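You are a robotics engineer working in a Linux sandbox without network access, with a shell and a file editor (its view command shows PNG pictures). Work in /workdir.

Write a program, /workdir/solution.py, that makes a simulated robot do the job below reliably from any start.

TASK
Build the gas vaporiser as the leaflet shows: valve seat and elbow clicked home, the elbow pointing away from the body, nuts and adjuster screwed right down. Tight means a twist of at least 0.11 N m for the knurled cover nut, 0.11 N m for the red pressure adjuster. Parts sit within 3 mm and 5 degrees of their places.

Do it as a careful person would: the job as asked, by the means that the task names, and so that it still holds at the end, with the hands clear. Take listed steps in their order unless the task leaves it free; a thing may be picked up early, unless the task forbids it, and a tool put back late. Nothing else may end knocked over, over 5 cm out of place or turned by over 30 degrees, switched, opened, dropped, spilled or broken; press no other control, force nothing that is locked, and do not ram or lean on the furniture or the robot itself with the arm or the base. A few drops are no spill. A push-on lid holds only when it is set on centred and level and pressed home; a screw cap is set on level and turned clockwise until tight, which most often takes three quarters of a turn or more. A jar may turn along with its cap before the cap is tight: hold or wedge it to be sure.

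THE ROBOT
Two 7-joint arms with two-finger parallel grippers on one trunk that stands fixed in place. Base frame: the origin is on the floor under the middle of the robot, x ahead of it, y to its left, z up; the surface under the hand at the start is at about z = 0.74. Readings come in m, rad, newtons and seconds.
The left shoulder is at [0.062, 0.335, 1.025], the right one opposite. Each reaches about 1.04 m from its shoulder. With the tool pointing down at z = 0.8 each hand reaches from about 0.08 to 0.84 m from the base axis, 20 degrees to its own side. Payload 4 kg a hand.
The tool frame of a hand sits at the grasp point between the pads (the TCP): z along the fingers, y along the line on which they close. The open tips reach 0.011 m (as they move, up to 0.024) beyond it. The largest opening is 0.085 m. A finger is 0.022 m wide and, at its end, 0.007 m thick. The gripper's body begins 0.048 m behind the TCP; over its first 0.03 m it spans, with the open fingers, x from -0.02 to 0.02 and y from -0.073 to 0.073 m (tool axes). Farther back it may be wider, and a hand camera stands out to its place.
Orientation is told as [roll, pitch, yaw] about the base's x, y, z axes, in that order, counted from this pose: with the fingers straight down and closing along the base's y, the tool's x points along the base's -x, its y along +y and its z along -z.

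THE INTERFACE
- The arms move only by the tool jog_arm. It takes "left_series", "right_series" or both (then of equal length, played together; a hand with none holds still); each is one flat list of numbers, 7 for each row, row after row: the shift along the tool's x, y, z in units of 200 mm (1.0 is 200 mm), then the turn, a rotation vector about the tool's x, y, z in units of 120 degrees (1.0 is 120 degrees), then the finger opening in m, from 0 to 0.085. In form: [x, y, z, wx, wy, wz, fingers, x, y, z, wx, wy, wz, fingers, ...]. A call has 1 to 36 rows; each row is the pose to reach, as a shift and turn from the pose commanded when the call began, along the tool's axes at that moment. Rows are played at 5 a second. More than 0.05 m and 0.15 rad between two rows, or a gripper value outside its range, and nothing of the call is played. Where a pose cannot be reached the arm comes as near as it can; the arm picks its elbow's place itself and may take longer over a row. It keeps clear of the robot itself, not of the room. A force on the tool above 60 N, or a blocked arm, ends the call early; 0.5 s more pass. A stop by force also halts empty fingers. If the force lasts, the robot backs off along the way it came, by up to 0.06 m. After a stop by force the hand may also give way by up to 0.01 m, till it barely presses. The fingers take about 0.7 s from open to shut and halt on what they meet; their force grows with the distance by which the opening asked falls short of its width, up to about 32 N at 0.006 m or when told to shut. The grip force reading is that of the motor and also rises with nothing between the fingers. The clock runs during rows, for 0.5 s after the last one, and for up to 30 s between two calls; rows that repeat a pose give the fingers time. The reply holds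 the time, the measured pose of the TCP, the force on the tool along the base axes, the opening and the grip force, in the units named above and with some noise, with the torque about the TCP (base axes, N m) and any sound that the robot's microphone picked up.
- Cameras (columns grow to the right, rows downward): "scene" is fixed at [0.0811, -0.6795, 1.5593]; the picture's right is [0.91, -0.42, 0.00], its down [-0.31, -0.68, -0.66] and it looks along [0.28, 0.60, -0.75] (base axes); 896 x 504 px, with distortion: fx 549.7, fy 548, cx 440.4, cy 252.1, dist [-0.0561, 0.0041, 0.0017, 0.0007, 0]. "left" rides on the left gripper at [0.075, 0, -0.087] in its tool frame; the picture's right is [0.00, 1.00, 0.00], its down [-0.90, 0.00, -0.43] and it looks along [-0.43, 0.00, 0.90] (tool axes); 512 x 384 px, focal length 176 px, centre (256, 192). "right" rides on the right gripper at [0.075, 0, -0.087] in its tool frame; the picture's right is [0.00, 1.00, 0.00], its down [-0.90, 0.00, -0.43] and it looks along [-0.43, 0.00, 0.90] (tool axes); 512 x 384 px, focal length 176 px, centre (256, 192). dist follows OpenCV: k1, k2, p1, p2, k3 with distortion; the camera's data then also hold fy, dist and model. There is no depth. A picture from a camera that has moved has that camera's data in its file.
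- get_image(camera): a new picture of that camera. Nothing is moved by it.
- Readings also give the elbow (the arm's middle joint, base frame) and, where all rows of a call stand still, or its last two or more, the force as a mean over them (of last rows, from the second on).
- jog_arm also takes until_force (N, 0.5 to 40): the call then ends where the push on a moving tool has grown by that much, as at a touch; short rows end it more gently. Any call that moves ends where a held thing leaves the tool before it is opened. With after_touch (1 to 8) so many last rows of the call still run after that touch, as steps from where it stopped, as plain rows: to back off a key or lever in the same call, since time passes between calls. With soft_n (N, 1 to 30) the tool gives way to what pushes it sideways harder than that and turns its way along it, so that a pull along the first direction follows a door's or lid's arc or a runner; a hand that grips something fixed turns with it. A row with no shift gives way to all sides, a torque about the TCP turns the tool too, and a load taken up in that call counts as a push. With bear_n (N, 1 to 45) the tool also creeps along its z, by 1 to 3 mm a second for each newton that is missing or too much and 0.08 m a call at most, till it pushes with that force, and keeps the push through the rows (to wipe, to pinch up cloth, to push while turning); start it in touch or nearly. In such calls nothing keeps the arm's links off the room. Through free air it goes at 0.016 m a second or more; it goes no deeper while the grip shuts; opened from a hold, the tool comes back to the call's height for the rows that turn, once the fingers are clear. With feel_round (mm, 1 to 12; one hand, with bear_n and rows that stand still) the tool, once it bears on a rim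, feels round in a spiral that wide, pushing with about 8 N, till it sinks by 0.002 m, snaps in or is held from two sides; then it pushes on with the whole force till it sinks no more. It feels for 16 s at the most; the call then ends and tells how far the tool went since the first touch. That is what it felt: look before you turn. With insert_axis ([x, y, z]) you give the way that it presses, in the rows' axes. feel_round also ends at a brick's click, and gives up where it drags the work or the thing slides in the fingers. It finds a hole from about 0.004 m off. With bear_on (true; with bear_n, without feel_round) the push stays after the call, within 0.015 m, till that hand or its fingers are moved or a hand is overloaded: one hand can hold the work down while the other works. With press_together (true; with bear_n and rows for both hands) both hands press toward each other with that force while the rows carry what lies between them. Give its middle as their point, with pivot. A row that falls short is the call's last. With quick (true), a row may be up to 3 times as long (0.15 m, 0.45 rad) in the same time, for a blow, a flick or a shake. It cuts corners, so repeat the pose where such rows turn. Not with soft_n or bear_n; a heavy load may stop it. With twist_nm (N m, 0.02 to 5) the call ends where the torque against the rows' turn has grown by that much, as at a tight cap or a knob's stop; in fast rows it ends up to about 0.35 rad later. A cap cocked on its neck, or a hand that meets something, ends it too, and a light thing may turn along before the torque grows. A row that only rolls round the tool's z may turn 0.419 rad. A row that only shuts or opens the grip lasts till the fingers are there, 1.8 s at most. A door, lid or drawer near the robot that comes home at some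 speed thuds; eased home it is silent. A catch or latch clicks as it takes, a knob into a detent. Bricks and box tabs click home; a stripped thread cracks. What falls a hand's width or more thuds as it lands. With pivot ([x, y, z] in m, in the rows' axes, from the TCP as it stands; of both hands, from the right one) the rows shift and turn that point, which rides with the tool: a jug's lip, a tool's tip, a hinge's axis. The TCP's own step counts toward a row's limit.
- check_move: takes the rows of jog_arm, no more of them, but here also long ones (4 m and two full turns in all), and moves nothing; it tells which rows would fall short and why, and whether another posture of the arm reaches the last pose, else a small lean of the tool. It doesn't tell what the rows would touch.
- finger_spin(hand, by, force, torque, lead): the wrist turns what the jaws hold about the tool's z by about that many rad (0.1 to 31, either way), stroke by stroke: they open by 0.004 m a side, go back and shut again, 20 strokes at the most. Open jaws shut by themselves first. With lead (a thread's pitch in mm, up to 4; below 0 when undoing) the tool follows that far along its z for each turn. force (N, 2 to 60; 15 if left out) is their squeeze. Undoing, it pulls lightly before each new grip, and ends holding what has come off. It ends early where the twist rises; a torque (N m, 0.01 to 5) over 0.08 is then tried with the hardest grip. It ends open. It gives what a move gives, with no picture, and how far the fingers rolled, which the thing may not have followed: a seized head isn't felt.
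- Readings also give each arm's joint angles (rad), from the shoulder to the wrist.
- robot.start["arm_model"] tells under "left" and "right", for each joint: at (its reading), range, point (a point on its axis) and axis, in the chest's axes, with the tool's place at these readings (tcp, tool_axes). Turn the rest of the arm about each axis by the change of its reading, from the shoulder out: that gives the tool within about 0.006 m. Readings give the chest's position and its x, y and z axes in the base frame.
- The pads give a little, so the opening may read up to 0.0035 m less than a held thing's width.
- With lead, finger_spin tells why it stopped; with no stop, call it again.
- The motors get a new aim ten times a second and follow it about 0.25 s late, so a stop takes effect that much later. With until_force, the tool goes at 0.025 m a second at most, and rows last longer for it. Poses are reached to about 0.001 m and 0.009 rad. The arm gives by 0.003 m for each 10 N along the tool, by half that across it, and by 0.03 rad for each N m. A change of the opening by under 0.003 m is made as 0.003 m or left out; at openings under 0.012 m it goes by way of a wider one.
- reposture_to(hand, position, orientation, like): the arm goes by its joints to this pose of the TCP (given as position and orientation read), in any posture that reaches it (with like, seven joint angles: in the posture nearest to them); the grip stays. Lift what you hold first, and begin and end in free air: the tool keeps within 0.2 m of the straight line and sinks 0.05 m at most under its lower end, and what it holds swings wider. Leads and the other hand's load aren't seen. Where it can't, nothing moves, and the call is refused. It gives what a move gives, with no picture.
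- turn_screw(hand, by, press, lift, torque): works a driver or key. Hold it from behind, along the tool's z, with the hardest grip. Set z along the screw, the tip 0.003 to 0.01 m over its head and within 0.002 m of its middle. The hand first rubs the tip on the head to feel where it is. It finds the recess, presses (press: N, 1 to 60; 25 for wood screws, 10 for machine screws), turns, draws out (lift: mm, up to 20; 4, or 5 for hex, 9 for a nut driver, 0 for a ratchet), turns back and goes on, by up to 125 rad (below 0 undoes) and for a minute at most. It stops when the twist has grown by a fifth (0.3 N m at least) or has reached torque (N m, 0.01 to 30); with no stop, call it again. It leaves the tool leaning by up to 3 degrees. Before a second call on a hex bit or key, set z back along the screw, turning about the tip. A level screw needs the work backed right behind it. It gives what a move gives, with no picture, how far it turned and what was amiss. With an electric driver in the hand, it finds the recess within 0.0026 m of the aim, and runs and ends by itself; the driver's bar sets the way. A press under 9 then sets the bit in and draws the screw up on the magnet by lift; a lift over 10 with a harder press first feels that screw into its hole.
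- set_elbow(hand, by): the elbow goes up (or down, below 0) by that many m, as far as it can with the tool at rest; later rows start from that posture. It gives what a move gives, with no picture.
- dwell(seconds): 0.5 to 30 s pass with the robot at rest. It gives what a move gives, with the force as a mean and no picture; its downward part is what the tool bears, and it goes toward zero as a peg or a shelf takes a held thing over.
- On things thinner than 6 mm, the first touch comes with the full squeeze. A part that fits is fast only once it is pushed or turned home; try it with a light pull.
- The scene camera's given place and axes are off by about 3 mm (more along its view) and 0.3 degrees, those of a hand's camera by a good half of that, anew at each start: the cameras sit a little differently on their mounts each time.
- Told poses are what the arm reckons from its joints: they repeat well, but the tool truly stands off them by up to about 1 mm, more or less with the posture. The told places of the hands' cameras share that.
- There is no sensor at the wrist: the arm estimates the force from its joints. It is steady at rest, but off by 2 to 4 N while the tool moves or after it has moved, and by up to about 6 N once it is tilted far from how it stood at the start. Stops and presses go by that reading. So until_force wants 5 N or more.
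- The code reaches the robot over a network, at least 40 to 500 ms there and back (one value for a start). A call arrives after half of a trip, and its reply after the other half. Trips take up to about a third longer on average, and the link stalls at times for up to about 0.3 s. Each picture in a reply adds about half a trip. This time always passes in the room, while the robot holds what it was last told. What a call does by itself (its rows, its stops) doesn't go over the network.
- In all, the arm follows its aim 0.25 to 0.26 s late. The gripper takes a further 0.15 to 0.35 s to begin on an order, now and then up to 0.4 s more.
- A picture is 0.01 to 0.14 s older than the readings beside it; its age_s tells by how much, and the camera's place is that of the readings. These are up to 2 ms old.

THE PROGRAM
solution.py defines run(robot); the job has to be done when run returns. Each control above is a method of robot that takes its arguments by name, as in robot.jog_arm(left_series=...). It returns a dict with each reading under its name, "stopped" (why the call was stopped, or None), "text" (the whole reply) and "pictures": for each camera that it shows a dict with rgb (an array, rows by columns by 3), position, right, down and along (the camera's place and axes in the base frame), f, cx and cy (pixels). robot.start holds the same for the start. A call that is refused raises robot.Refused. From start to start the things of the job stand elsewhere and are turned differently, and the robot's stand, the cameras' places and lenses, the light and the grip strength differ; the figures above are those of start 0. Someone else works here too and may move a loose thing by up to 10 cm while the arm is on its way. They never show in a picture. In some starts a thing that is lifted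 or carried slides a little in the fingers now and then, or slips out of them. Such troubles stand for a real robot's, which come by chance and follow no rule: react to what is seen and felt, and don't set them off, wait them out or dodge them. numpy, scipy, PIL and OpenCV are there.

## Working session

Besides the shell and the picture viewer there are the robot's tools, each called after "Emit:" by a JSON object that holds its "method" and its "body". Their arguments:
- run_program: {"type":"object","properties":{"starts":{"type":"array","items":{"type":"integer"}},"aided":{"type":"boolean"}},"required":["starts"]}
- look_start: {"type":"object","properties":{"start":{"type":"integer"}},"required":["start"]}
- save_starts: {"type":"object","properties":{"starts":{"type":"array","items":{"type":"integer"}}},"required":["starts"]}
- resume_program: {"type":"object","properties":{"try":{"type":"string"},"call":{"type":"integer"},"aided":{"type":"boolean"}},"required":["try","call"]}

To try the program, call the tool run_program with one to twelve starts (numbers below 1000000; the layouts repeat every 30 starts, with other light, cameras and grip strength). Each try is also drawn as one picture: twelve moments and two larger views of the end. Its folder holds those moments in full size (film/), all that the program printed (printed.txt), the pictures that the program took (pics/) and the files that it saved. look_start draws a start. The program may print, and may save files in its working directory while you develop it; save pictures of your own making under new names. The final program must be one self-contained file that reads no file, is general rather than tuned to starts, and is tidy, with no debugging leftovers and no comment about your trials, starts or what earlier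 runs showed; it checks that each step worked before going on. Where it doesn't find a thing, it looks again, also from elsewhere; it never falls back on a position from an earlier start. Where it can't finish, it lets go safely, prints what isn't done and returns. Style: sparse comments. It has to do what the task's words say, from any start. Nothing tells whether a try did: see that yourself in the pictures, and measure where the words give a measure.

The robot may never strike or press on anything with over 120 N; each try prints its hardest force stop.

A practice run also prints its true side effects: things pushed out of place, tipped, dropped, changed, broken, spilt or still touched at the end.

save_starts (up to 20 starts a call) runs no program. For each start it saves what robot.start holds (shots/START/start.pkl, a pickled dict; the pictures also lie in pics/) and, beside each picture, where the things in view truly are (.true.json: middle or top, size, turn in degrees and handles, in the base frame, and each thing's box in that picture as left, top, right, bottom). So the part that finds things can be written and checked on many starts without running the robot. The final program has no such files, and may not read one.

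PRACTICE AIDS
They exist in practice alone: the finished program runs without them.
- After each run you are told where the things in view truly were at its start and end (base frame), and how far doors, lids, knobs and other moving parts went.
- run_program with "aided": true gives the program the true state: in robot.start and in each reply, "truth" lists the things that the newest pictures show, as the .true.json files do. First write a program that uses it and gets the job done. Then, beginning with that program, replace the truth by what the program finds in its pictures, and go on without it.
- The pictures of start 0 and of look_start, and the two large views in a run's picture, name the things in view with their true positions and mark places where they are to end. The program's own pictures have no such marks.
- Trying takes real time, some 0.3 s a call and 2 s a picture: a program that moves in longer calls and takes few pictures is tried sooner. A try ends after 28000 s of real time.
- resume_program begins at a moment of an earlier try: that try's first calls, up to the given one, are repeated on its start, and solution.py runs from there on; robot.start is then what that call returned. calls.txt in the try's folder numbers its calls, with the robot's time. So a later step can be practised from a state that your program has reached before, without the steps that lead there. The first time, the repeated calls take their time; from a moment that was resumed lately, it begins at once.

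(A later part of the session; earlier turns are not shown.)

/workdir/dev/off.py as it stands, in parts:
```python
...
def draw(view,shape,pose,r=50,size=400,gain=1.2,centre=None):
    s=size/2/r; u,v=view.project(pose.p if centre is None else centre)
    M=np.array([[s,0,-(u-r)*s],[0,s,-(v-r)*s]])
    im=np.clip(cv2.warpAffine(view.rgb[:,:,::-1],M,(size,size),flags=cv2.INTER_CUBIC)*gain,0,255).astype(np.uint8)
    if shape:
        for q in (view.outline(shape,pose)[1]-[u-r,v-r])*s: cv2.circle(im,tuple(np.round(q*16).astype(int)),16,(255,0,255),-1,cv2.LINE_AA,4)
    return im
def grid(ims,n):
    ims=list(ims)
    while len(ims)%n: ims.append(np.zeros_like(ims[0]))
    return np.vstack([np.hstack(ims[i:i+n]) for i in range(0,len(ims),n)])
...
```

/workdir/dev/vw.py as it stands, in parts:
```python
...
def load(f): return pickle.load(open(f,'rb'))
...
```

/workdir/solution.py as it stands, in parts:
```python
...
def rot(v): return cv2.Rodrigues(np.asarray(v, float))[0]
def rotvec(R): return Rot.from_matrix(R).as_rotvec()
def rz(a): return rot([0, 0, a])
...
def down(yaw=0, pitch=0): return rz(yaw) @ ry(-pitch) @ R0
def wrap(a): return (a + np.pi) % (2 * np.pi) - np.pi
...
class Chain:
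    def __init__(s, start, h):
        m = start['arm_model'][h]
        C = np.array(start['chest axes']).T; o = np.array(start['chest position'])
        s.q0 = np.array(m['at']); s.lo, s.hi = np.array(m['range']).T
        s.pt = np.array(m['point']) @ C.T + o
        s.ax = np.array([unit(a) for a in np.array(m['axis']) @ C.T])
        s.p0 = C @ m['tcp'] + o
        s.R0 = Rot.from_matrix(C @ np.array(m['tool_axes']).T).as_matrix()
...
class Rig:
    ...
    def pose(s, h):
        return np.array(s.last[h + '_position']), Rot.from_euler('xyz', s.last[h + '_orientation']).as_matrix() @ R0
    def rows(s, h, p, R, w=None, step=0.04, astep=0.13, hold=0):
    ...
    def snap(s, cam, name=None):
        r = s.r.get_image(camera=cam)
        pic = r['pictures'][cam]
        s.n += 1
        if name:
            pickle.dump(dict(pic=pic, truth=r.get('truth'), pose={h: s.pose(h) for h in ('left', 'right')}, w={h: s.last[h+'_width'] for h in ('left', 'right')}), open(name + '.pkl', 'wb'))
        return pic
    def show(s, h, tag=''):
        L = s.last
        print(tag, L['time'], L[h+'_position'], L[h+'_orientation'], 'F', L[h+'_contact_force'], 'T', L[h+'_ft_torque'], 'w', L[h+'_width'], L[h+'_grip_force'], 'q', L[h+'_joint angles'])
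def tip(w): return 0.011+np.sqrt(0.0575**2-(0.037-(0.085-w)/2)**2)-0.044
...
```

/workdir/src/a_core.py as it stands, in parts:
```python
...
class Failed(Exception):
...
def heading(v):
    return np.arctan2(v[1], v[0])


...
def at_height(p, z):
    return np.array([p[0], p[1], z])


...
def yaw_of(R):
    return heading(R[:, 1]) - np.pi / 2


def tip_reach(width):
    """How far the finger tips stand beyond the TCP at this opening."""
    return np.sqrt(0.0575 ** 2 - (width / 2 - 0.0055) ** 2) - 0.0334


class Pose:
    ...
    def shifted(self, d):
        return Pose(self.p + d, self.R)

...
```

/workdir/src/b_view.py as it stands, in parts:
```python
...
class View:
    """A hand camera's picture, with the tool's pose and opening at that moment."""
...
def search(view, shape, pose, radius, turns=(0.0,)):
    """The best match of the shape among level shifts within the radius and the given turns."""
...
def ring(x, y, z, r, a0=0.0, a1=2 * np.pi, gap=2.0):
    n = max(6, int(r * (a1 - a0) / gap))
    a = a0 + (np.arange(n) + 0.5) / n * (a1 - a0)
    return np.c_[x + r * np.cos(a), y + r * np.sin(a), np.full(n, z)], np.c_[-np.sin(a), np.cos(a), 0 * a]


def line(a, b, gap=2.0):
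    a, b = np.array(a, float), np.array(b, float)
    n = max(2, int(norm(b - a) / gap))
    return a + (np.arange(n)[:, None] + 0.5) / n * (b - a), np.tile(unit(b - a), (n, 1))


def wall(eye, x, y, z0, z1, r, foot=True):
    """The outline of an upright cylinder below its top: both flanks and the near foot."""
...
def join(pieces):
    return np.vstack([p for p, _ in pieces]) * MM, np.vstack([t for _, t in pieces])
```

View /workdir/v/a.png

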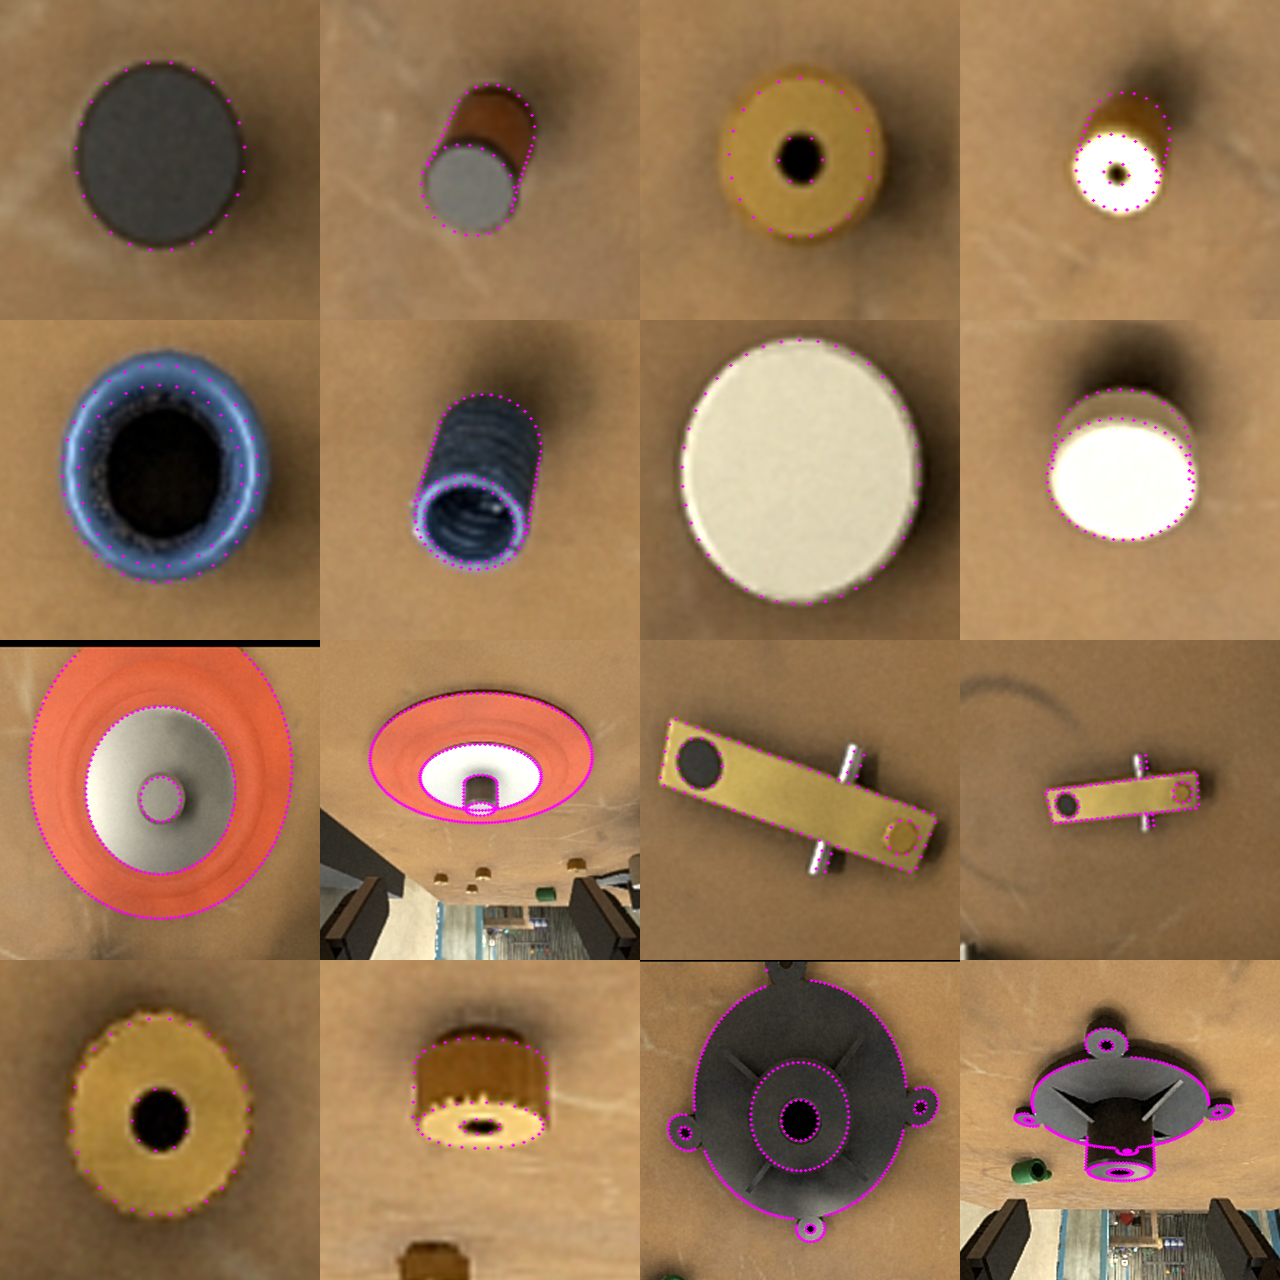

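```bash
cd /workdir; cat > src/c_parts.py <<'E'


# ---------------------------------------------------------------- the parts (mm; origin under the middle)

STUDS = [46 * np.array(s) for s in ((1, 1), (-1, 1), (-1, -1), (1, -1))]
FILTER_AT, SEAT_AT, PIVOT_AT, SPIGOT_AT = (14, 28), (-26, 0), (4, 0), (82, 0)
RIM, LEDGE, SOCKET, STUD_TOP, LUG, SPIGOT_TOP = 44, 39, 17, 57, 24, 38


def seen_past(eye, pieces, z, r, inside):
    """Keeps the points whose line of sight crosses height z inside (or outside) radius r."""
    kept = []
    for P, T in pieces:
        t = np.clip((z - P[:, 2:]) / (eye[2] / MM - P[:, 2:]), 0, 1)
        ok = (norm((P + t * (eye / MM - P))[:, :2], axis=1) < r) == inside
        kept.append((P[ok], T[ok]))
    return kept


def body_shape(stage):
    """Edges of the body while it is 'empty', 'open' or 'covered'."""
    def shape(eye):
        x = SPIGOT_AT[0]
        outlet = [ring(x, 0, SPIGOT_TOP, 5), ring(x, 0, SPIGOT_TOP, 7.2), ring(x, 0, LUG, 14, -1.6, 1.6)]
        outlet += [line((62, y, LUG - 1), (78, y, LUG - 1)) for y in (-13, 13)]
        pieces = seen_past(eye, outlet, RIM + 8 * (stage == 'covered'), 59, False)
        if stage == 'covered':
            return join(pieces + cover_plate(eye, RIM))
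        pieces += [ring(0, 0, RIM, 58, heading(s) + 0.16, heading(s) + 1.41, 3) for s in STUDS]
        pieces += [ring(*s, RIM, 9, heading(s) - 2, heading(s) + 2) for s in STUDS]
        if stage == 'empty':
            inner = [ring(0, 0, LEDGE, 46, gap=3)]
            inner += seen_past(eye, [ring(*FILTER_AT, SOCKET, 12), ring(*SEAT_AT, SOCKET, 10.8)], LEDGE, 45, True)
            pieces += seen_past(eye, inner, RIM, 52, True)
        return join(pieces)
    return shape


def cover_plate(eye, z):
    plate = [ring(0, 0, z + 8.3, 57.5, heading(s) + 0.17, heading(s) + 1.4, 3) for s in STUDS]
    plate += [ring(*s, z + 8.3, 9.1, heading(s) - 2, heading(s) + 2) for s in STUDS]
    return seen_past(eye, seen_past(eye, plate, z + 49, 23, False), z + 28, 23, False)


def cover_shape(eye):
    holes = seen_past(eye, [ring(*s, 8.3, 3.05) for s in STUDS], 49, 23, False)
    return join(cover_plate(eye, 0) + holes + [ring(0, 0, 49, 7.5)])


def filter_shape(eye):
    return join([ring(0, 0, 23, 7.9, gap=1.5)] + wall(eye, 0, 0, 0, 23, 7.7))


def seat_shape(eye):
    return join([ring(0, 0, 15.6, 7.6, gap=1.5), ring(0, 0, 16, 2.15, gap=0.7)] + wall(eye, 0, 0, 7, 15, 7.9))


def spring_shape(eye):
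    return join([ring(0, 0, 28, 12.9)] + wall(eye, 0, 0, 1.5, 27, 12.8))


def nylon_shape(eye):
    return join([ring(0, 0, 13.2, 13.5)] + wall(eye, 0, 0, 6, 13, 13.4))


def nut_shape(eye):
    return join([ring(0, 0, 12.8, 9.7), ring(0, 0, 13, 2.95, gap=0.7)] + wall(eye, 0, 0, 3.3, 12.5, 9.9))


def adjuster_shape(eye):
    return join([ring(0, 0, 21.3, 12.8)] + wall(eye, 0, 0, 9, 21, 12.9))


def diaphragm_shape(eye):
    return join([ring(0, 0, 2, 52, gap=3), ring(0, 0, 3.3, 29.9, gap=3)])


def rocker_shape(eye):
    corners = [(-27.5, -5.9, 10), (27.5, -5.9, 10), (27.5, 5.9, 10), (-27.5, 5.9, 10)]
    pieces = [line(corners[i - 1], corners[i], 1.5) for i in range(4)]
    return join(pieces + [ring(-20.6, 0, 10, 4.35, gap=0.8)])


class Kind:
    """A sort of part: its edges, and where the fingers take it (width, height of their tips)."""

    def __init__(self, name, shape, radius, height, width, tips, turns=None):
        self.name, self.shape, self.turns = name, shape, turns
        self.radius, self.height, self.width, self.tips = (v * MM for v in (radius, height, width, tips))


FILTER = Kind('filter', filter_shape, 8, 23, 16, 14)
SEAT = Kind('valve seat', seat_shape, 8, 16, 16, 9)
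ROCKER = Kind('rocker', rocker_shape, 28, 11, 12, 2.5, turns=360)
DIAPHRAGM = Kind('diaphragm', diaphragm_shape, 52, 17, 17, 6)
SPRING = Kind('spring', spring_shape, 13, 30, 26, 14)
NYLON = Kind('spring seat', nylon_shape, 13.5, 14, 27, 7)
COVER = Kind('cover', cover_shape, 75, 49, 44, 30, turns=90)
NUT = Kind('nut', nut_shape, 10, 13, 20, 4)
ADJUSTER = Kind('adjuster', adjuster_shape, 13, 22, 26, 11.5)
E
cat > src/d_arm.py <<'E'


# ---------------------------------------------------------------- one arm

class Arm:
    def __init__(self, job, name):
        self.job, self.robot, self.name = job, job.robot, name
        self.side = 1 if name == 'left' else -1
        start = job.reading
        model = start['arm_model'][name]
        self.shoulder = (Pose(start['chest position'], np.transpose(start['chest axes']))) @ model['point'][1]
        self.aim = self.tool
        self.opening = min(0.085, self.width)
        self.mount = np.zeros(6)
        self.calibrated = False

    def read(self, what):
        return np.array(self.job.reading[f'{self.name}_{what}'])

    @property
    def tool(self):
        return Pose(self.read('position'), Rotation.from_euler('xyz', self.read('orientation')).as_matrix() @ TOOL_DOWN)

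    @property
    def width(self):
        return float(self.read('width'))

    @property
    def force(self):
        return self.read('contact_force')

    def bearing(self, p):
        return heading(np.asarray(p)[:2] - self.shoulder[:2])

    def wound(self, yaw, p):
        """The yaw, counted within the single turn that the wrist can make at this place."""
        return self.bearing(p) + (yaw - self.bearing(p)) % (2 * np.pi)

    def stretch(self, pose):
        return norm(pose.p - 0.3095 * pose.R[:, 2] - self.shoulder)

    def reaches(self, pose, spare=rad(28)):
        wrist = pose.p - 0.3095 * pose.R[:, 2]
        return 0.25 < self.stretch(pose) < 0.715 and abs(wrap(yaw_of(pose.R) - self.bearing(wrist))) > spare

    def look(self):
        picture = self.robot.get_image(camera=self.name)['pictures'][self.name]
        return View(picture, self.tool, self.width, self.mount)

    def play(self, poses, opening=None, **options):
        """Plays poses as rows; returns why the call stopped, if it did."""
        self.opening = self.opening if opening is None else float(np.clip(opening, 0, 0.085))
        base, series = self.aim.inv(), []
        for pose in poses:
            row = base @ pose
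            series += [*(row.p / 0.2), *(rotvec(row.R) / rad(120)), self.opening]
        self.job.reading = self.robot.jog_arm(**{self.name + '_series': [float(v) for v in series]}, **options)
        stopped = self.job.reading['stopped']
        self.aim = self.tool if stopped or 'bear_n' in options else poses[-1]
        return stopped

    def steps(self, a, b, step=0.04, turn=0.13):
        """Poses from a to b; the yaw goes the way round that the wrist allows."""
        yaws = [self.wound(yaw_of(x.R), x.p - 0.3095 * x.R[:, 2]) for x in (a, b)]
        if abs(wrap(yaws[1] - yaws[0])) < 0.3:
            yaws[1] = yaws[0] + wrap(yaws[1] - yaws[0])
        lean = rz(-yaws[0]) @ a.R
        change = rotvec(rz(-yaws[1]) @ b.R @ lean.T)
        n = int(max(norm(b.p - a.p) / step, np.hypot(yaws[1] - yaws[0], norm(change)) / turn)) + 1
        return [Pose(a.p + k * (b.p - a.p), rz(yaws[0] + k * (yaws[1] - yaws[0])) @ rot(k * change) @ lean)
                for k in np.arange(1, n + 1) / n]

    def move(self, *targets, opening=None, step=0.04, **options):
        poses, last = [], self.aim
        for target in targets:
            poses += self.steps(last, target, step)
            last = target
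        while poses:
            turned = [norm(rotvec(self.aim.R.T @ pose.R)) > 2.9 for pose in poses[:36]]
            n = turned.index(True) if any(turned) else len(turned)
            stopped = self.play(poses[:n], opening, **options)
            if stopped:
                return stopped
            poses = poses[n:]
        return None

    def resync(self):
        """In free air the commanded pose is the measured one, give or take the joints' friction."""
        shift, turn = self.tool.p - self.aim.p, rotvec(self.tool.R @ self.aim.R.T)
        far = norm(shift) > 0.002 or norm(turn) > 0.014
        share = 1.0 if far else 0.3
        self.aim = Pose(self.aim.p + share * shift, rot(share * turn) @ self.aim.R)
        return far

    def go(self, *targets, **options):
        """A move through free air that has to arrive."""
        for _ in range(3):
            stopped = self.move(*targets, **options)
            if stopped:
                raise Failed(f'the {self.name} arm was stopped: {stopped}')
            if not self.resync():
                return
            targets = targets[-1:]
        if norm(self.tool.p - targets[-1].p) > 0.005:
            raise Failed(f'the {self.name} arm does not reach its pose')

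    def grip(self, opening):
        self.play([self.aim], opening)

    def settle(self, goal, point, tolerance=0.00025):
        """Comes down to a pose till a point of the tool is sideways exactly where it would be there."""
        want, aim = goal @ point, goal
        for attempt in range(5):
            above = aim.shifted(0.004 * EZ)
            if self.move(above, above, aim):
                raise Failed(f'the {self.name} arm was stopped on its way down')
            error = want - self.tool @ point
            if norm(error[:2]) < tolerance * (1 + 0.25 * attempt):
                break
            aim = aim.shifted(error * (0.9 if attempt == 0 else 0.6))

    def rest(self):
        self.job.reading = self.robot.dwell(seconds=0.5)
        return self.force

    def upright(self, pose):
        """Goes to a pose with the elbow up."""
        wrist = pose.p - 0.3095 * pose.R[:, 2]
        bearing = self.bearing(wrist)
        roll = self.side * (np.pi - (yaw_of(pose.R) - bearing) % (2 * np.pi))
        like = [-self.side * bearing, 0.5, 0.0, 1.7, 0.0, 0.95, roll]
        angles = Rotation.from_matrix(pose.R @ TOOL_DOWN).as_euler('xyz')
        self.job.reading = self.robot.reposture_to(hand=self.name, position=pose.p.tolist(),
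                                                   orientation=angles.tolist(), like=[float(v) for v in like])
        self.aim = pose
        self.resync()
E
cat > dev/e5.py <<'E'

def show(a, tag=''):
    L=a.job.reading; h=a.name
    print(tag, L['time'], L[h+'_position'], L[h+'_orientation'], 'F', L[h+'_contact_force'], 'T', L[h+'_ft_torque'], 'w', L[h+'_width'], L[h+'_grip_force'], 'q', np.round(L[h+'_joint angles'],2).tolist(), '|', ' / '.join(l for l in L['text'].split('\n') if not l.startswith(('left','right','time','chest'))))
import pickle
def keep(v,name):
    pickle.dump(dict(pic=dict(rgb=v.rgb,f=v.f,cx=256.,cy=192.,position=v.told.p,right=v.told.R[:,0],down=v.told.R[:,1],along=v.told.R[:,2]),pose={'h':(v.tool.p,v.tool.R)},w={'h':v.width},mount=v.mount.copy()),open(name+'.pkl','wb'))
    return v
NAMES={'filter':'bronze filter thimble','valve seat':'brass valve seat','rocker':'valve rocker','diaphragm':'orange bossed diaphragm','spring':'blue main spring','spring seat':'nylon spring seat','cover':'black tower cover','nut':'knurled cover nut','adjuster':'red pressure adjuster','elbow':'green outlet elbow','body':'vaporiser body'}
class Job:
    def __init__(s,robot):
        s.robot=robot; s.reading=robot.start
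        s.left,s.right=Arm(s,'left'),Arm(s,'right'); s.stage='empty'; s.top=0.06; s.truth={}
        s.note(robot.start['truth'])
    def note(s,T):
        d={}
        for t in T: d.setdefault(t['name'],[]).append(t)
        s.truth.update(d)
    def tell(s,name):
        T=s.robot.get_image(camera='left')['truth']+s.robot.get_image(camera='right')['truth'] if False else s.reading.get('truth',[])
        for t in T:
            if t['name'] in (NAMES[name],NAMES['body']): print('   truth',t['name'],t['centre'],t['yaw'],t['tilt'],t['foot_top_z'],'in body',((s.body.inv()@np.array(t['centre']))/MM).round(1))
    def travel(s,a,pose,below=0.025,**kw):
        z=TABLE+s.top+0.012+below
        a.go(Pose(at_height(a.aim.p,max(z,a.aim.p[2])),a.aim.R),Pose(at_height(pose.p,max(z,pose.p[2])),pose.R),pose,**kw)
    def calibrate(s,a):
        views=[]
        for yaw in (90,180,270)[::a.side]:
            p=s.body.p+[0,0,s.top+0.035]
            y=rad(yaw)+a.bearing(p)
            s.travel(a,Pose(p,down(y)),opening=0.085); views.append(keep(a.look(),f'cal_{a.name}{yaw}'))
        sh=body_shape(s.stage)
        b,sc=search(views[0],sh,s.body,0.008,rad([-4,-2,0,2,4]))
        s.body,share=fit(views,sh,b,[5e-3,5e-3,0,0,0,0.1],(4,4,3,3,2,2,1.5,1.5),[2e-3]*3+[rad(0.2)]*3)
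        print('cal',a.name,s.body.p,np.degrees(s.body.yaw),sc,share,(a.mount[:3]/MM).round(2),np.degrees(a.mount[3:]).round(2))
    def pick(s,a,kind,offset=0.0,rel=None,i=0):
        for att in range(3):
            s.note(s.reading['truth']); t=s.truth[NAMES[kind.name]][i]
            part=Pose(at_height(t['centre'],TABLE),rz(rad(t['yaw'])))
            yaw=a.side*rad(90)
            cam=part.p+[0,0,s.top+0.12]; R=down(yaw)
            s.travel(a,Pose(cam-R@CAMERA_AT,R),opening=kind.width+0.016)
            v=keep(a.look(),kind.name+'_top')
            part,sc=search(v,kind.shape,part,0.004)
            part,share=fit([v],kind.shape,part,[3e-3,3e-3,0,0,0,0.1 if kind.turns else 0])
            print(kind.name,'seen',part.p.round(4),t['centre'],round(sc,2),round(share,2))
            if kind.turns:
                c=[part.yaw+k*rad(180 if kind is ROCKER else 90)+(0 if kind is ROCKER else 0) for k in range(4)]
                yaw=min(c,key=lambda y:abs(wrap(y-yaw)))
            R=down(yaw)
            p=part.p+[0,0,kind.tips+tip_reach(kind.width)]+(part.R@[offset,0,0] if kind is ROCKER else R@[-offset,0,0])
            s.travel(a,Pose(p+[0,0,kind.height-kind.tips+0.008],R))
            st=a.move(Pose(p,R),until_force=8); show(a,' down')
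            a.grip(0); show(a,' grip')
            if abs(a.width-kind.width)<0.003: break
            a.grip(kind.width+0.016); s.travel(a,a.aim.shifted([0,0,0.1])); s.reading['truth']=s.robot.get_image(camera=a.name)['truth']
        held=a.tool.inv()@part
        held.p[1]=0
        a.go(a.aim.shifted([0,0,0.02]))
        v=keep(a.look(),kind.name+'_held')
        h2,share=fit([v],kind.shape,a.tool@held,[4e-4,4e-4,4e-4,0,0,0.02 if kind.turns else 0]); h2=a.tool.inv()@h2
        print(' held',(held.p/MM).round(2),(h2.p/MM).round(2),round(share,2))
        return h2
    def hover(s,a,kind,held,at,z,yaw,clear=0.012):
        R=down(yaw)
        goal=lambda:Pose(s.body@(np.r_[at,z]*MM)-R@held.p,R)
        s.travel(a,goal().shifted([0,0,s.top+clear-z*MM]),below=held.p[2])
        v=keep(a.look(),kind.name+'_hover')
        h2,share=fit([v],kind.shape,a.tool@held,[4e-4,4e-4,4e-4,0,0,0.02 if kind.turns else 0]); h2=a.tool.inv()@h2
        v.held=(held.p[:2],kind.radius+0.002,held.p[2]-kind.height,held.p[2])
        b,sh2=fit([v],body_shape(s.stage),s.body,[1e-3,1e-3,1e-3,0,0,0.01])
        print(' hover held',(h2.p/MM).round(2),round(share,2),'body',((b.p-s.body.p)/MM).round(2),round(np.degrees(b.yaw-s.body.yaw),2),round(sh2,2))
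        s.body=Pose(at_height(b.p,TABLE),b.R)
        return goal()
    def foot(s,a,held): return ((s.body.inv()@(a.tool@held.p))/MM).round(2)
    def lower(s,a,held,goal,depth,force=7):
        a.settle(goal,held.p); print(' settled',s.foot(a,held)); f0=a.force
        st=a.move(a.aim.shifted([0,0,-depth]),step=0.001,until_force=force); show(a,' lowered'); print('  foot',s.foot(a,held),'dF',(a.rest()-f0).round(1))
    def release(s,a,kind,by=0.005):
        a.grip(a.width+by); show(a,' open')
        a.go(a.aim.shifted([0,0,0.045])); keep(a.look(),kind.name+'_done'); s.tell(kind.name)
    def pickyaw(s,a,base,period):
        c=[base+k*period for k in range(4)]
        return max(c,key=lambda y:abs(wrap(y-a.bearing(s.body.p)))-0.5*abs(wrap(y-yaw_of(a.aim.R))))
def run(robot):
    s=Job(robot); L,R=s.left,s.right
    R.upright(Pose([0.35,-0.45,1.0],down(rad(-90)))); show(R)
    L.upright(Pose([0.4,0.2,1.0],down(rad(90)))); show(L)
    t=s.truth['vaporiser body'][0]; Z=rz(rad(t['yaw']))
    s.body=Pose(at_height(t['centre'],TABLE)-Z@[0.003,0.0115,0],Z)
    s.calibrate(L)
    a=L
    radial=s.body.yaw+heading(FILTER_AT)
    yaw=s.pickyaw(a,radial,np.pi); sg=np.sign(np.cos(yaw-radial))
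    held=s.pick(a,FILTER,-0.004*sg)
    s.lower(a,held,s.hover(a,FILTER,held,FILTER_AT,SOCKET+2,yaw),0.016); s.release(a,FILTER,0.004)
    held=s.pick(a,SEAT)
    s.lower(a,held,s.hover(a,SEAT,held,SEAT_AT,SOCKET+2,s.pickyaw(a,s.body.yaw,np.pi)),0.012)
    a.play([a.aim]*10,bear_n=25); show(a,' bear'); print('  foot',s.foot(a,held))
    a.play([a.aim]*10,bear_n=2); show(a,' unload'); print('  foot',s.foot(a,held))
    s.release(a,SEAT)
    held=s.pick(a,ROCKER,-0.0135)
    yaw=s.body.yaw-(Pose([0,0,0],down(0))@held).yaw
    s.lower(a,held,s.hover(a,ROCKER,held,(PIVOT_AT[0]-8.7,0),37,yaw),0.015); s.release(a,ROCKER)
    held=s.pick(a,DIAPHRAGM)
    s.lower(a,held,s.hover(a,DIAPHRAGM,held,(0,0),RIM+2,yaw_of(a.aim.R)),0.012); s.release(a,DIAPHRAGM)
    s.stage='open'
    held=s.pick(a,SPRING)
    s.lower(a,held,s.hover(a,SPRING,held,(0,0),LEDGE+19,yaw_of(a.aim.R)),0.02); s.release(a,SPRING)
    s.top=0.075
    held=s.pick(a,NYLON)
    s.lower(a,held,s.hover(a,NYLON,held,(0,0),LEDGE+36,yaw_of(a.aim.R)),0.012); s.release(a,NYLON)
    s.top=0.083
    s.travel(L,Pose([0.35,0.40,0.95],down(rad(90))))
    a=R; s.calibrate(a)
    held=s.pick(a,COVER)
    yaw=s.pickyaw(a,s.body.yaw-(Pose([0,0,0],down(0))@held).yaw,np.pi/2)
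    s.lower(a,held,s.hover(a,COVER,held,(0,0),STUD_TOP+2,yaw),0.02); s.release(a,COVER,0.01)
    pickle.dump(dict(body=(s.body.p,s.body.R),mounts=(L.mount,R.mount)),open('state.pkl','wb'))
E
cat src/[a-d]_*.py dev/e5.py > solution.py
```

```text
(no output)
```

Emit:
{"method": "run_program", "body": {"starts": [3], "aided": true}}

```text
start 3: the program ran to its end; ended at 225 s after 138 calls; force stops 0; side effects: none; picture: runs/007_start3/film.png
truly, at the start (base frame, m): vaporiser body middle [0.514, 0.04, 0.768], turned -92.0 degrees; bronze filter thimble middle [0.609, 0.237, 0.751], turned 152.0 degrees; valve rocker middle [0.659, 0.358, 0.745], turned 72.0 degrees; orange bossed diaphragm middle [0.342, 0.06, 0.749], turned -178.0 degrees; blue main spring middle [0.44, 0.311, 0.755], turned -2.0 degrees; nylon spring seat middle [0.355, 0.239, 0.747], turned -144.0 degrees; black tower cover middle [0.565, -0.167, 0.764], turned 140.0 degrees; brass valve seat middle [0.547, 0.228, 0.748], turned 89.0 degrees; knurled cover nut middle [0.447, -0.095, 0.746], turned 35.0 degrees; knurled cover nut middle [0.348, -0.141, 0.746], turned -16.0 degrees; knurled cover nut middle [0.291, -0.178, 0.746], turned 130.0 degrees; knurled cover nut middle [0.333, -0.266, 0.746], turned -84.0 degrees; red pressure adjuster middle [0.626, -0.007, 0.751], turned -5.0 degrees; green outlet elbow middle [0.468, -0.296, 0.751], turned -59.0 degrees; vaporiser leaflet middle [0.802, 0.062, 0.873], turned -84.0 degrees
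truly, at the end (base frame, m): vaporiser body middle [0.514, 0.04, 0.768], turned -92.0 degrees; orange bossed diaphragm middle [0.502, 0.044, 0.787], turned -178.0 degrees; blue main spring middle [0.502, 0.045, 0.797], turned -11.0 degrees; nylon spring seat middle [0.502, 0.044, 0.813], turned -144.0 degrees; black tower cover middle [0.503, 0.044, 0.806], turned 178.0 degrees; knurled cover nut middle [0.447, -0.095, 0.746], turned 35.0 degrees; knurled cover nut middle [0.348, -0.141, 0.746], turned -16.0 degrees; knurled cover nut middle [0.291, -0.178, 0.746], turned 130.0 degrees; knurled cover nut middle [0.333, -0.266, 0.746], turned -84.0 degrees; red pressure adjuster middle [0.626, -0.007, 0.751], turned -5.0 degrees; green outlet elbow middle [0.468, -0.296, 0.751], turned -59.0 degrees; vaporiser leaflet middle [0.802, 0.062, 0.873], turned -84.0 degrees
 0.74  ] [0.355, 0.239, 0.747] 0.73 1.0
 down 161.6 [0.3542, 0.2388, 0.7706] [0.0, 0.0, 1.571] F [0.0, -1.1, -0.1] T [0.1, 0.17, 0.11] w 0.0428 0.1 q [0.15, 0.57, -0.19, 2.3, 0.36, 0.3, 0.92] | 
 grip 162.9 [0.3541, 0.2389, 0.7706] [-0.002, 0.0, 1.569] F [-0.3, -1.0, -0.1] T [0.07, 0.1, 0.13] w 0.0268 36.9 q [0.15, 0.57, -0.19, 2.3, 0.36, 0.3, 0.91] | 
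 held [ 0.37  0.   30.6 ] [ 0.07  0.59 30.51] 0.79
 hover held [-0.42  1.1  30.24] 0.73 body [-0.03  0.27  0.34] -0.0 0.94
 settled [ 3.000e-01 -5.000e-02  7.509e+01]
 lowered 175.9 [0.5017, 0.0437, 0.8366] [-0.004, 0.0, 1.571] F [-0.8, 0.5, 6.3] T [-0.08, 0.23, 0.0] w 0.0268 36.9 q [0.4, 0.75, -0.29, 1.5, 0.25, 0.92, 0.8] | 
  foot [3.000e-01 1.000e-02 6.609e+01] dF [-0.4  0.7  4.2]
 open 179.2 [0.5016, 0.0437, 0.8366] [-0.002, 0.0, 1.571] F [0.9, 0.0, 0.1] T [-0.15, 0.22, -0.04] w 0.0324 0.0 q [0.4, 0.75, -0.3, 1.5, 0.25, 0.92, 0.8] | 
   truth vaporiser body [0.514, 0.04, 0.768] -92.0 0 [0.74, 0.797] in body [ 3.5 12.9 28. ]
   truth nylon spring seat [0.502, 0.044, 0.813] -144.0 0 [0.806, 0.82] in body [-0.1  0.8 73. ]
cal right [0.50240106 0.04373002 0.74      ] -91.70844367157957 0.5488890409469604 0.9478138222849083 [ 1.32 -0.2  -1.49] [0.09 0.09 0.03]
cover seen [ 0.5651 -0.1673  0.74  ] [0.565, -0.167, 0.764] 0.63 0.95
 down 206.2 [0.5651, -0.1671, 0.7919] [0.0, -0.002, -2.258] F [-0.7, -2.2, 2.4] T [0.19, -0.09, 0.12] w 0.0601 0.0 q [0.18, 0.82, -0.22, 1.52, 0.22, 0.83, 0.4] | 
 grip 208.1 [0.5652, -0.1671, 0.7919] [0.0, -0.002, -2.26] F [-0.6, -2.3, 2.6] T [0.27, 0.01, 0.14] w 0.0439 36.8 q [0.18, 0.82, -0.22, 1.52, 0.22, 0.83, 0.4] | 
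 held [-0.15  0.   51.9 ] [ 0.16 -0.16 51.51] 0.79
 hover held [-0.1  -0.18 51.3 ] 0.74 body [0. 0. 0.] 0.0 0.0
 settled [1.000e-02 5.000e-02 5.909e+01]
 lowered 221.2 [0.5028, 0.0439, 0.8335] [-0.002, 0.003, -1.599] F [-2.5, -1.6, 1.4] T [0.31, -0.26, 0.05] w 0.0439 36.9 q [0.49, 0.88, -0.4, 1.28, 0.35, 1.05, 0.61] | stopped in row 21 (right hand): the force on the tool changed by as much as was asked; the commanded pose now lies on the row's line, as far along as the tool got
  foot [-0.5   0.13 41.99] dF [-1.9  0.5  1.7]
 open 223.7 [0.5028, 0.0429, 0.8336] [-0.002, 0.0, -1.599] F [-2.1, -0.3, 0.8] T [0.05, -0.21, 0.0] w 0.0543 0.0 q [0.5, 0.88, -0.4, 1.28, 0.35, 1.06, 0.61] | 
   truth vaporiser body [0.514, 0.04, 0.768] -92.0 0 [0.74, 0.797] in body [ 3.4 11.7 28. ]
   truth black tower cover [0.503, 0.044, 0.806] 178.0 0 [0.781, 0.83] in body [-0.3  0.6 66. ]
```

```bash
cd /workdir; grep -v -E "^ (down|grip)|truth vaporiser" runs/007_start3/printed.txt | sed -E 's/ q \[[^]]*\]//; s/ T \[[^]]*\]//; s/the force on the tool changed.*/force/' | head -62 | cut -c1-200; cat >> dev/off.py <<'E'
def pv(f):
    d=pickle.load(open(f,'rb'))
    return View(d['pic'],Pose(*d['pose']['h']),d['w']['h'],d['mount'])
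E
cat > dev/t2.py <<'E'
from off import *
ims=[]
for k in ('filter','valve seat','rocker','diaphragm','spring','spring seat','cover'):
    for st in ('hover','done'):
        v=pv(f'runs/007_start3/{k}_{st}.pkl')
        if st=='done' or k in ('filter',): ims.append(draw(v,None,Pose([0.502,0.044,0.775]),85,400))
cv2.imwrite('v/a.png',grid(ims,4))
E
python3 dev/t2.py
```

```text
 2.8 [0.35, -0.4499, 0.9998] [0.0, 0.0, -1.573] F [-0.2, 1.0, 0.5] w 0.0852 0.1 | 
 8.0 [0.4007, 0.2, 1.0] [0.0, -0.001, 1.567] F [-0.1, -0.1, 0.1] w 0.0852 0.1 | 
cal left [0.50148859 0.04426773 0.74      ] -91.89395174847441 0.5553063750267029 0.9151515151515152 [-1.05  0.33  2.31] [0.02 0.05 0.04]
filter seen [0.6078 0.2367 0.74  ] [0.609, 0.237, 0.751] 0.69 1.0
 held [ 3.87  0.   37.91] [ 3.95  0.73 38.09] 0.8
 hover held [ 3.84  0.36 38.1 ] 0.71 body [ 0.19 -0.13 -0.32] 0.04 0.91
 settled [14.12 27.68 18.82]
 lowered 42.1 [0.526, 0.0317, 0.7878] [0.0, 0.002, 2.642] F [0.5, -1.1, 1.5] w 0.0156 36.9 | stopped in row 14 (left hand): force
  foot [14.11 27.97  9.72] dF [0.7 0.5 1.5]
 open 45.0 [0.526, 0.0316, 0.7878] [0.0, 0.002, 2.642] F [0.6, -1.4, 1.0] w 0.0192 0.1 | 
   truth bronze filter thimble [0.53, 0.03, 0.761] -147.0 0 [0.75, 0.773] in body [13.2 28.8 21. ]
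valve seat seen [0.546  0.2276 0.74  ] [0.547, 0.228, 0.748] 0.47 0.78
 held [ 0.46  0.   33.9 ] [ 0.19  0.71 33.69] 0.69
 hover held [ 0.08  0.76 33.64] 0.67 body [-0.11  0.16  0.18] -0.07 0.95
 settled [-26.18  -0.13  18.81]
 lowered 63.3 [0.5033, 0.0702, 0.786] [0.0, -0.004, 1.541] F [0.1, 0.6, 0.5] w 0.016 36.8 | stopped in row 13 (left hand): force
  foot [-25.88   0.15  12.31] dF [0.7 0.9 0.1]
 bear 67.2 [0.5036, 0.0698, 0.7822] [-0.002, -0.002, 1.541] F [-6.3, 3.0, 26.4] w 0.016 37.1 | 
  foot [-25.43   0.53   8.51]
 unload 70.0 [0.5034, 0.0703, 0.7824] [0.0, -0.002, 1.541] F [0.2, -0.3, 2.3] w 0.016 37.6 | 
  foot [-25.92   0.24   8.71]
 open 71.3 [0.5033, 0.0705, 0.7814] [0.0, -0.002, 1.541] F [-0.4, -0.3, 0.0] w 0.0208 0.0 | 
   truth brass valve seat [0.504, 0.071, 0.76] 87.0 0 [0.752, 0.768] in body [-26.8   1.5  20. ]
rocker seen [0.658  0.3583 0.74  ] [0.659, 0.358, 0.745] 0.67 0.98
 held [-13.35   0.    26.73] [-13.2    0.56  26.95] 0.88
 hover held [-12.87  -0.78  27.41] 0.97 body [-0.19  0.02 -0.35] 0.02 0.88
 settled [-4.58  0.17 37.25]
 lowered 99.0 [0.5018, 0.0628, 0.7947] [0.002, 0.0, -1.598] F [1.7, -0.3, 1.7] w 0.012 36.6 | stopped in row 15 (left hand): force
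  foot [-5.29  0.5  27.75] dF [1.3 0.3 0.3]
 open 102.0 [0.5012, 0.0623, 0.7945] [0.0, 0.0, -1.598] F [-0.1, -0.8, -0.1] w 0.0168 0.1 | 
   truth valve rocker [0.502, 0.049, 0.773] -91.0 3 [0.766, 0.78] in body [-4.7  0.5 33. ]
diaphragm seen [0.3405 0.0598 0.74  ] [0.342, 0.06, 0.749] 0.71 1.0
 held [-0.05  0.   30.  ] [ 0.04  0.56 30.  ] 0.98
 hover held [ 0.13  0.54 30.28] 0.98 body [-0.07 -0.3  -0.23] 0.09 0.89
 settled [-0.4  -0.08 46.  ]
 lowered 128.5 [0.5015, 0.0443, 0.809] [0.0, -0.002, 1.573] F [0.8, -0.8, -0.2] w 0.0168 37.3 | stopped in row 13 (left hand): force
  foot [-0.29 -0.38 39.  ] dF [0.2 0.6 0.8]
 open 131.1 [0.5016, 0.0442, 0.809] [0.0, -0.002, 1.573] F [0.7, -0.6, 0.3] w 0.0216 0.1 | 
   truth orange bossed diaphragm [0.502, 0.044, 0.787] -178.0 0 [0.779, 0.796] in body [-0.   0.7 47. ]
spring seen [0.4383 0.3114 0.74  ] [0.44, 0.311, 0.755] 0.71 0.6
 held [ 0.09  0.   37.7 ] [-0.44  0.56 37.73] 0.67
 hover held [-1.06  0.6  37.48] 0.66 body [-0.05 -0.35  0.21] -0.03 0.92
 settled [-0.    0.   57.98]
 lowered 151.0 [0.5024, 0.0431, 0.8315] [0.002, 0.002, 1.569] F [0.4, -0.8, -0.8] w 0.0252 36.7 | stopped in row 9 (left hand): force
  foot [ 0.18  0.51 53.78] dF [-0.3  0.  -0.4]
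 open 153.6 [0.5025, 0.0429, 0.8318] [0.002, 0.002, 1.569] F [0.2, -0.6, -0.5] w 0.03 0.0 | 
   truth blue main spring [0.502, 0.045, 0.797] -11.0 0 [0.782, 0.812] in body [-1.4  0.7 57. ]
spring seat seen [0.3539 0.2385 0.74  ] [0.355, 0.239, 0.747] 0.73 1.0
 held [ 0.37  0.   30.6 ] [ 0.07  0.59 30.51] 0.79
 hover held [-0.42  1.1  30.24] 0.73 body [-0.03  0.27  0.34] -0.0 0.94
 settled [ 3.000e-01 -5.000e-02  7.509e+01]
 lowered 175.9 [0.5017, 0.0437, 0.8366] [-0.004, 0.0, 1.571] F [-0.8, 0.5, 6.3] w 0.0268 36.9 | 
  foot [3.000e-01 1.000e-02 6.609e+01] dF [-0.4  0.7  4.2]
 open 179.2 [0.5016, 0.0437, 0.8366] [-0.002, 0.0, 1.571] F [0.9, 0.0, 0.1] w 0.0324 0.0 | 
   truth nylon spring seat [0.502, 0.044, 0.813] -144.0 0 [0.806, 0.82] in body [-0.1  0.8 73. ]
cal right [0.50240106 0.04373002 0.74      ] -91.70844367157957 0.5488890409469604 0.9478138222849083 [ 1.32 -0.2  -1.49] [0.09 0.09 0.03]
cover seen [ 0.5651 -0.1673  0.74  ] [0.565, -0.167, 0.764] 0.63 0.95
 held [-0.15  0.   51.9 ] [ 0.16 -0.16 51.51] 0.79
 hover held [-0.1  -0.18 51.3 ] 0.74 body [0. 0. 0.] 0.0 0.0
 settled [1.000e-02 5.000e-02 5.909e+01]
 lowered 221.2 [0.5028, 0.0439, 0.8335] [-0.002, 0.003, -1.599] F [-2.5, -1.6, 1.4] w 0.0439 36.9 | stopped in row 21 (right hand): force
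  foot [-0.5   0.13 41.99] dF [-1.9  0.5  1.7]
```

View /workdir/v/a.png

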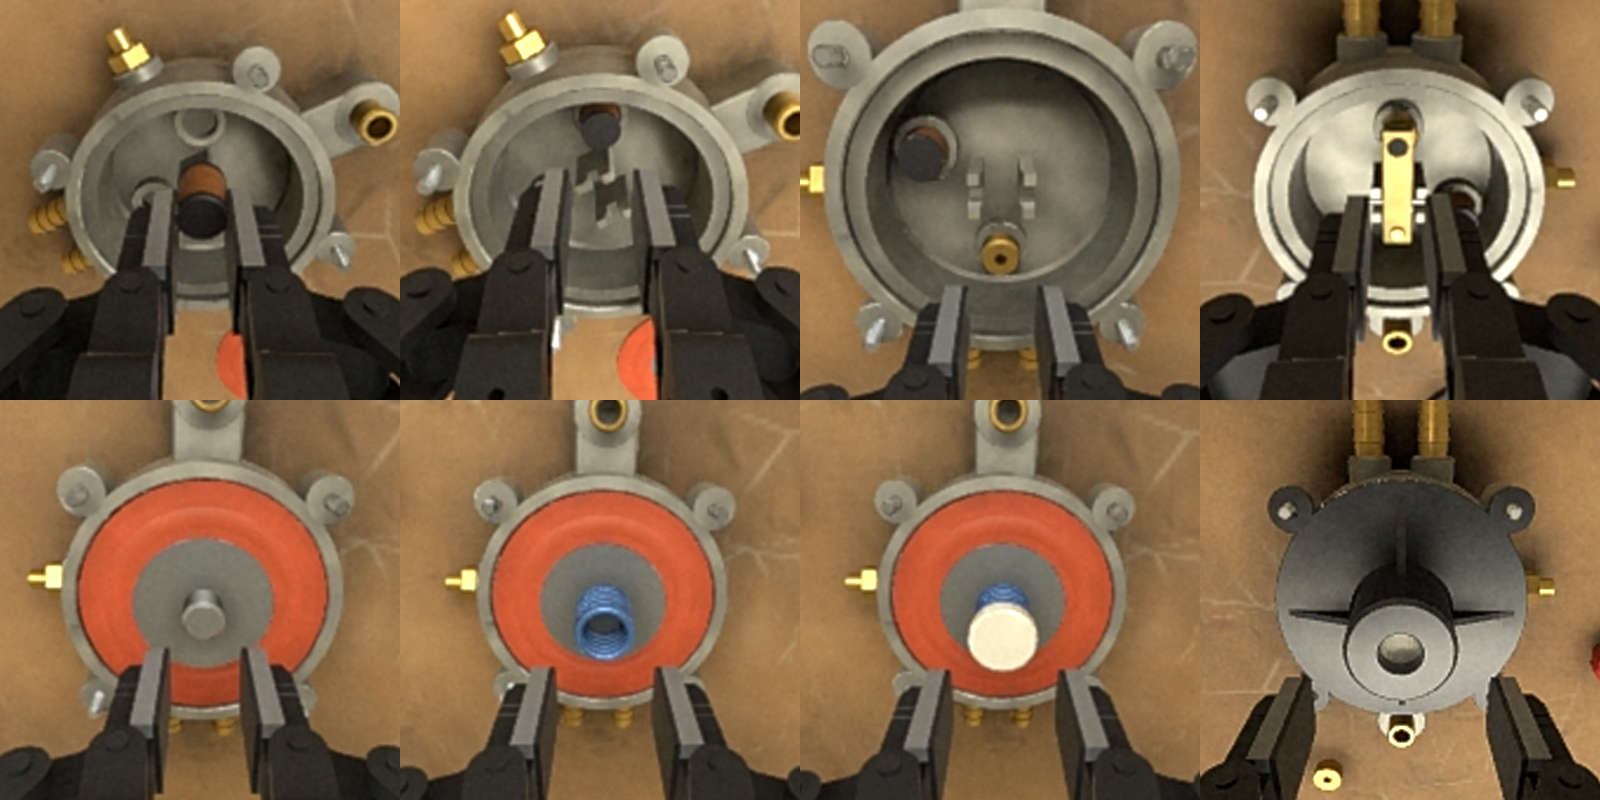

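```bash
cd /workdir; grep -n -E " (6[3-9]|7[0-5])\.[0-9] s" runs/007_start3/calls.txt; tail -2 runs/007_start3/calls.txt; python3 - <<'E'
s=open('dev/e5.py').read()
i=s.index('def run(robot)')
open('dev/job0.py','w').write(s[:i])
E
cat > dev/e6.py <<'E'
def run(robot):
    robot.start.setdefault('arm_model',pickle.load(open('/workdir/shots/3/start.pkl','rb'))['arm_model'])
    print(robot.start.keys())
    s=Job(robot); L,R=s.left,s.right
    st=pickle.load(open('/workdir/runs/007_start3/state.pkl','rb')); L.mount[:],R.mount[:]=st['mounts']
    s.body=Pose([0.5015,0.0442,0.74],rz(rad(-91.9)))
    a=L
    a.grip(0)
    tip=Pose([0,0,0.024])
    g=Pose(s.body@(np.r_[SEAT_AT,31+24]*MM),a.aim.R)
    a.go(g); s.lower(a,tip,g,0.008)
    for n in (10,15,20,25,30,35,42):
        a.play([a.aim]*8,bear_n=n); show(a,f' bear {n}'); print('  foot',s.foot(a,tip)); s.tell('valve seat'); a.aim=a.tool
    a.move(a.aim.shifted([0,0,0.06]),opening=0.03); a.look(); s.reading['truth']=robot.get_image(camera='left')['truth']; s.tell('valve seat')
E
cat src/[a-d]_*.py dev/job0.py dev/e6.py > solution.py
```

```text
36:36 63.3 s jog_arm
37:37 64.5 s dwell
38:38 67.2 s jog_arm
39:39 70.0 s jog_arm
40:40 71.3 s jog_arm
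41:41 72.4 s jog_arm
42:42 72.7 s get_image
137 224.9 s jog_arm
138 225.1 s get_image
```

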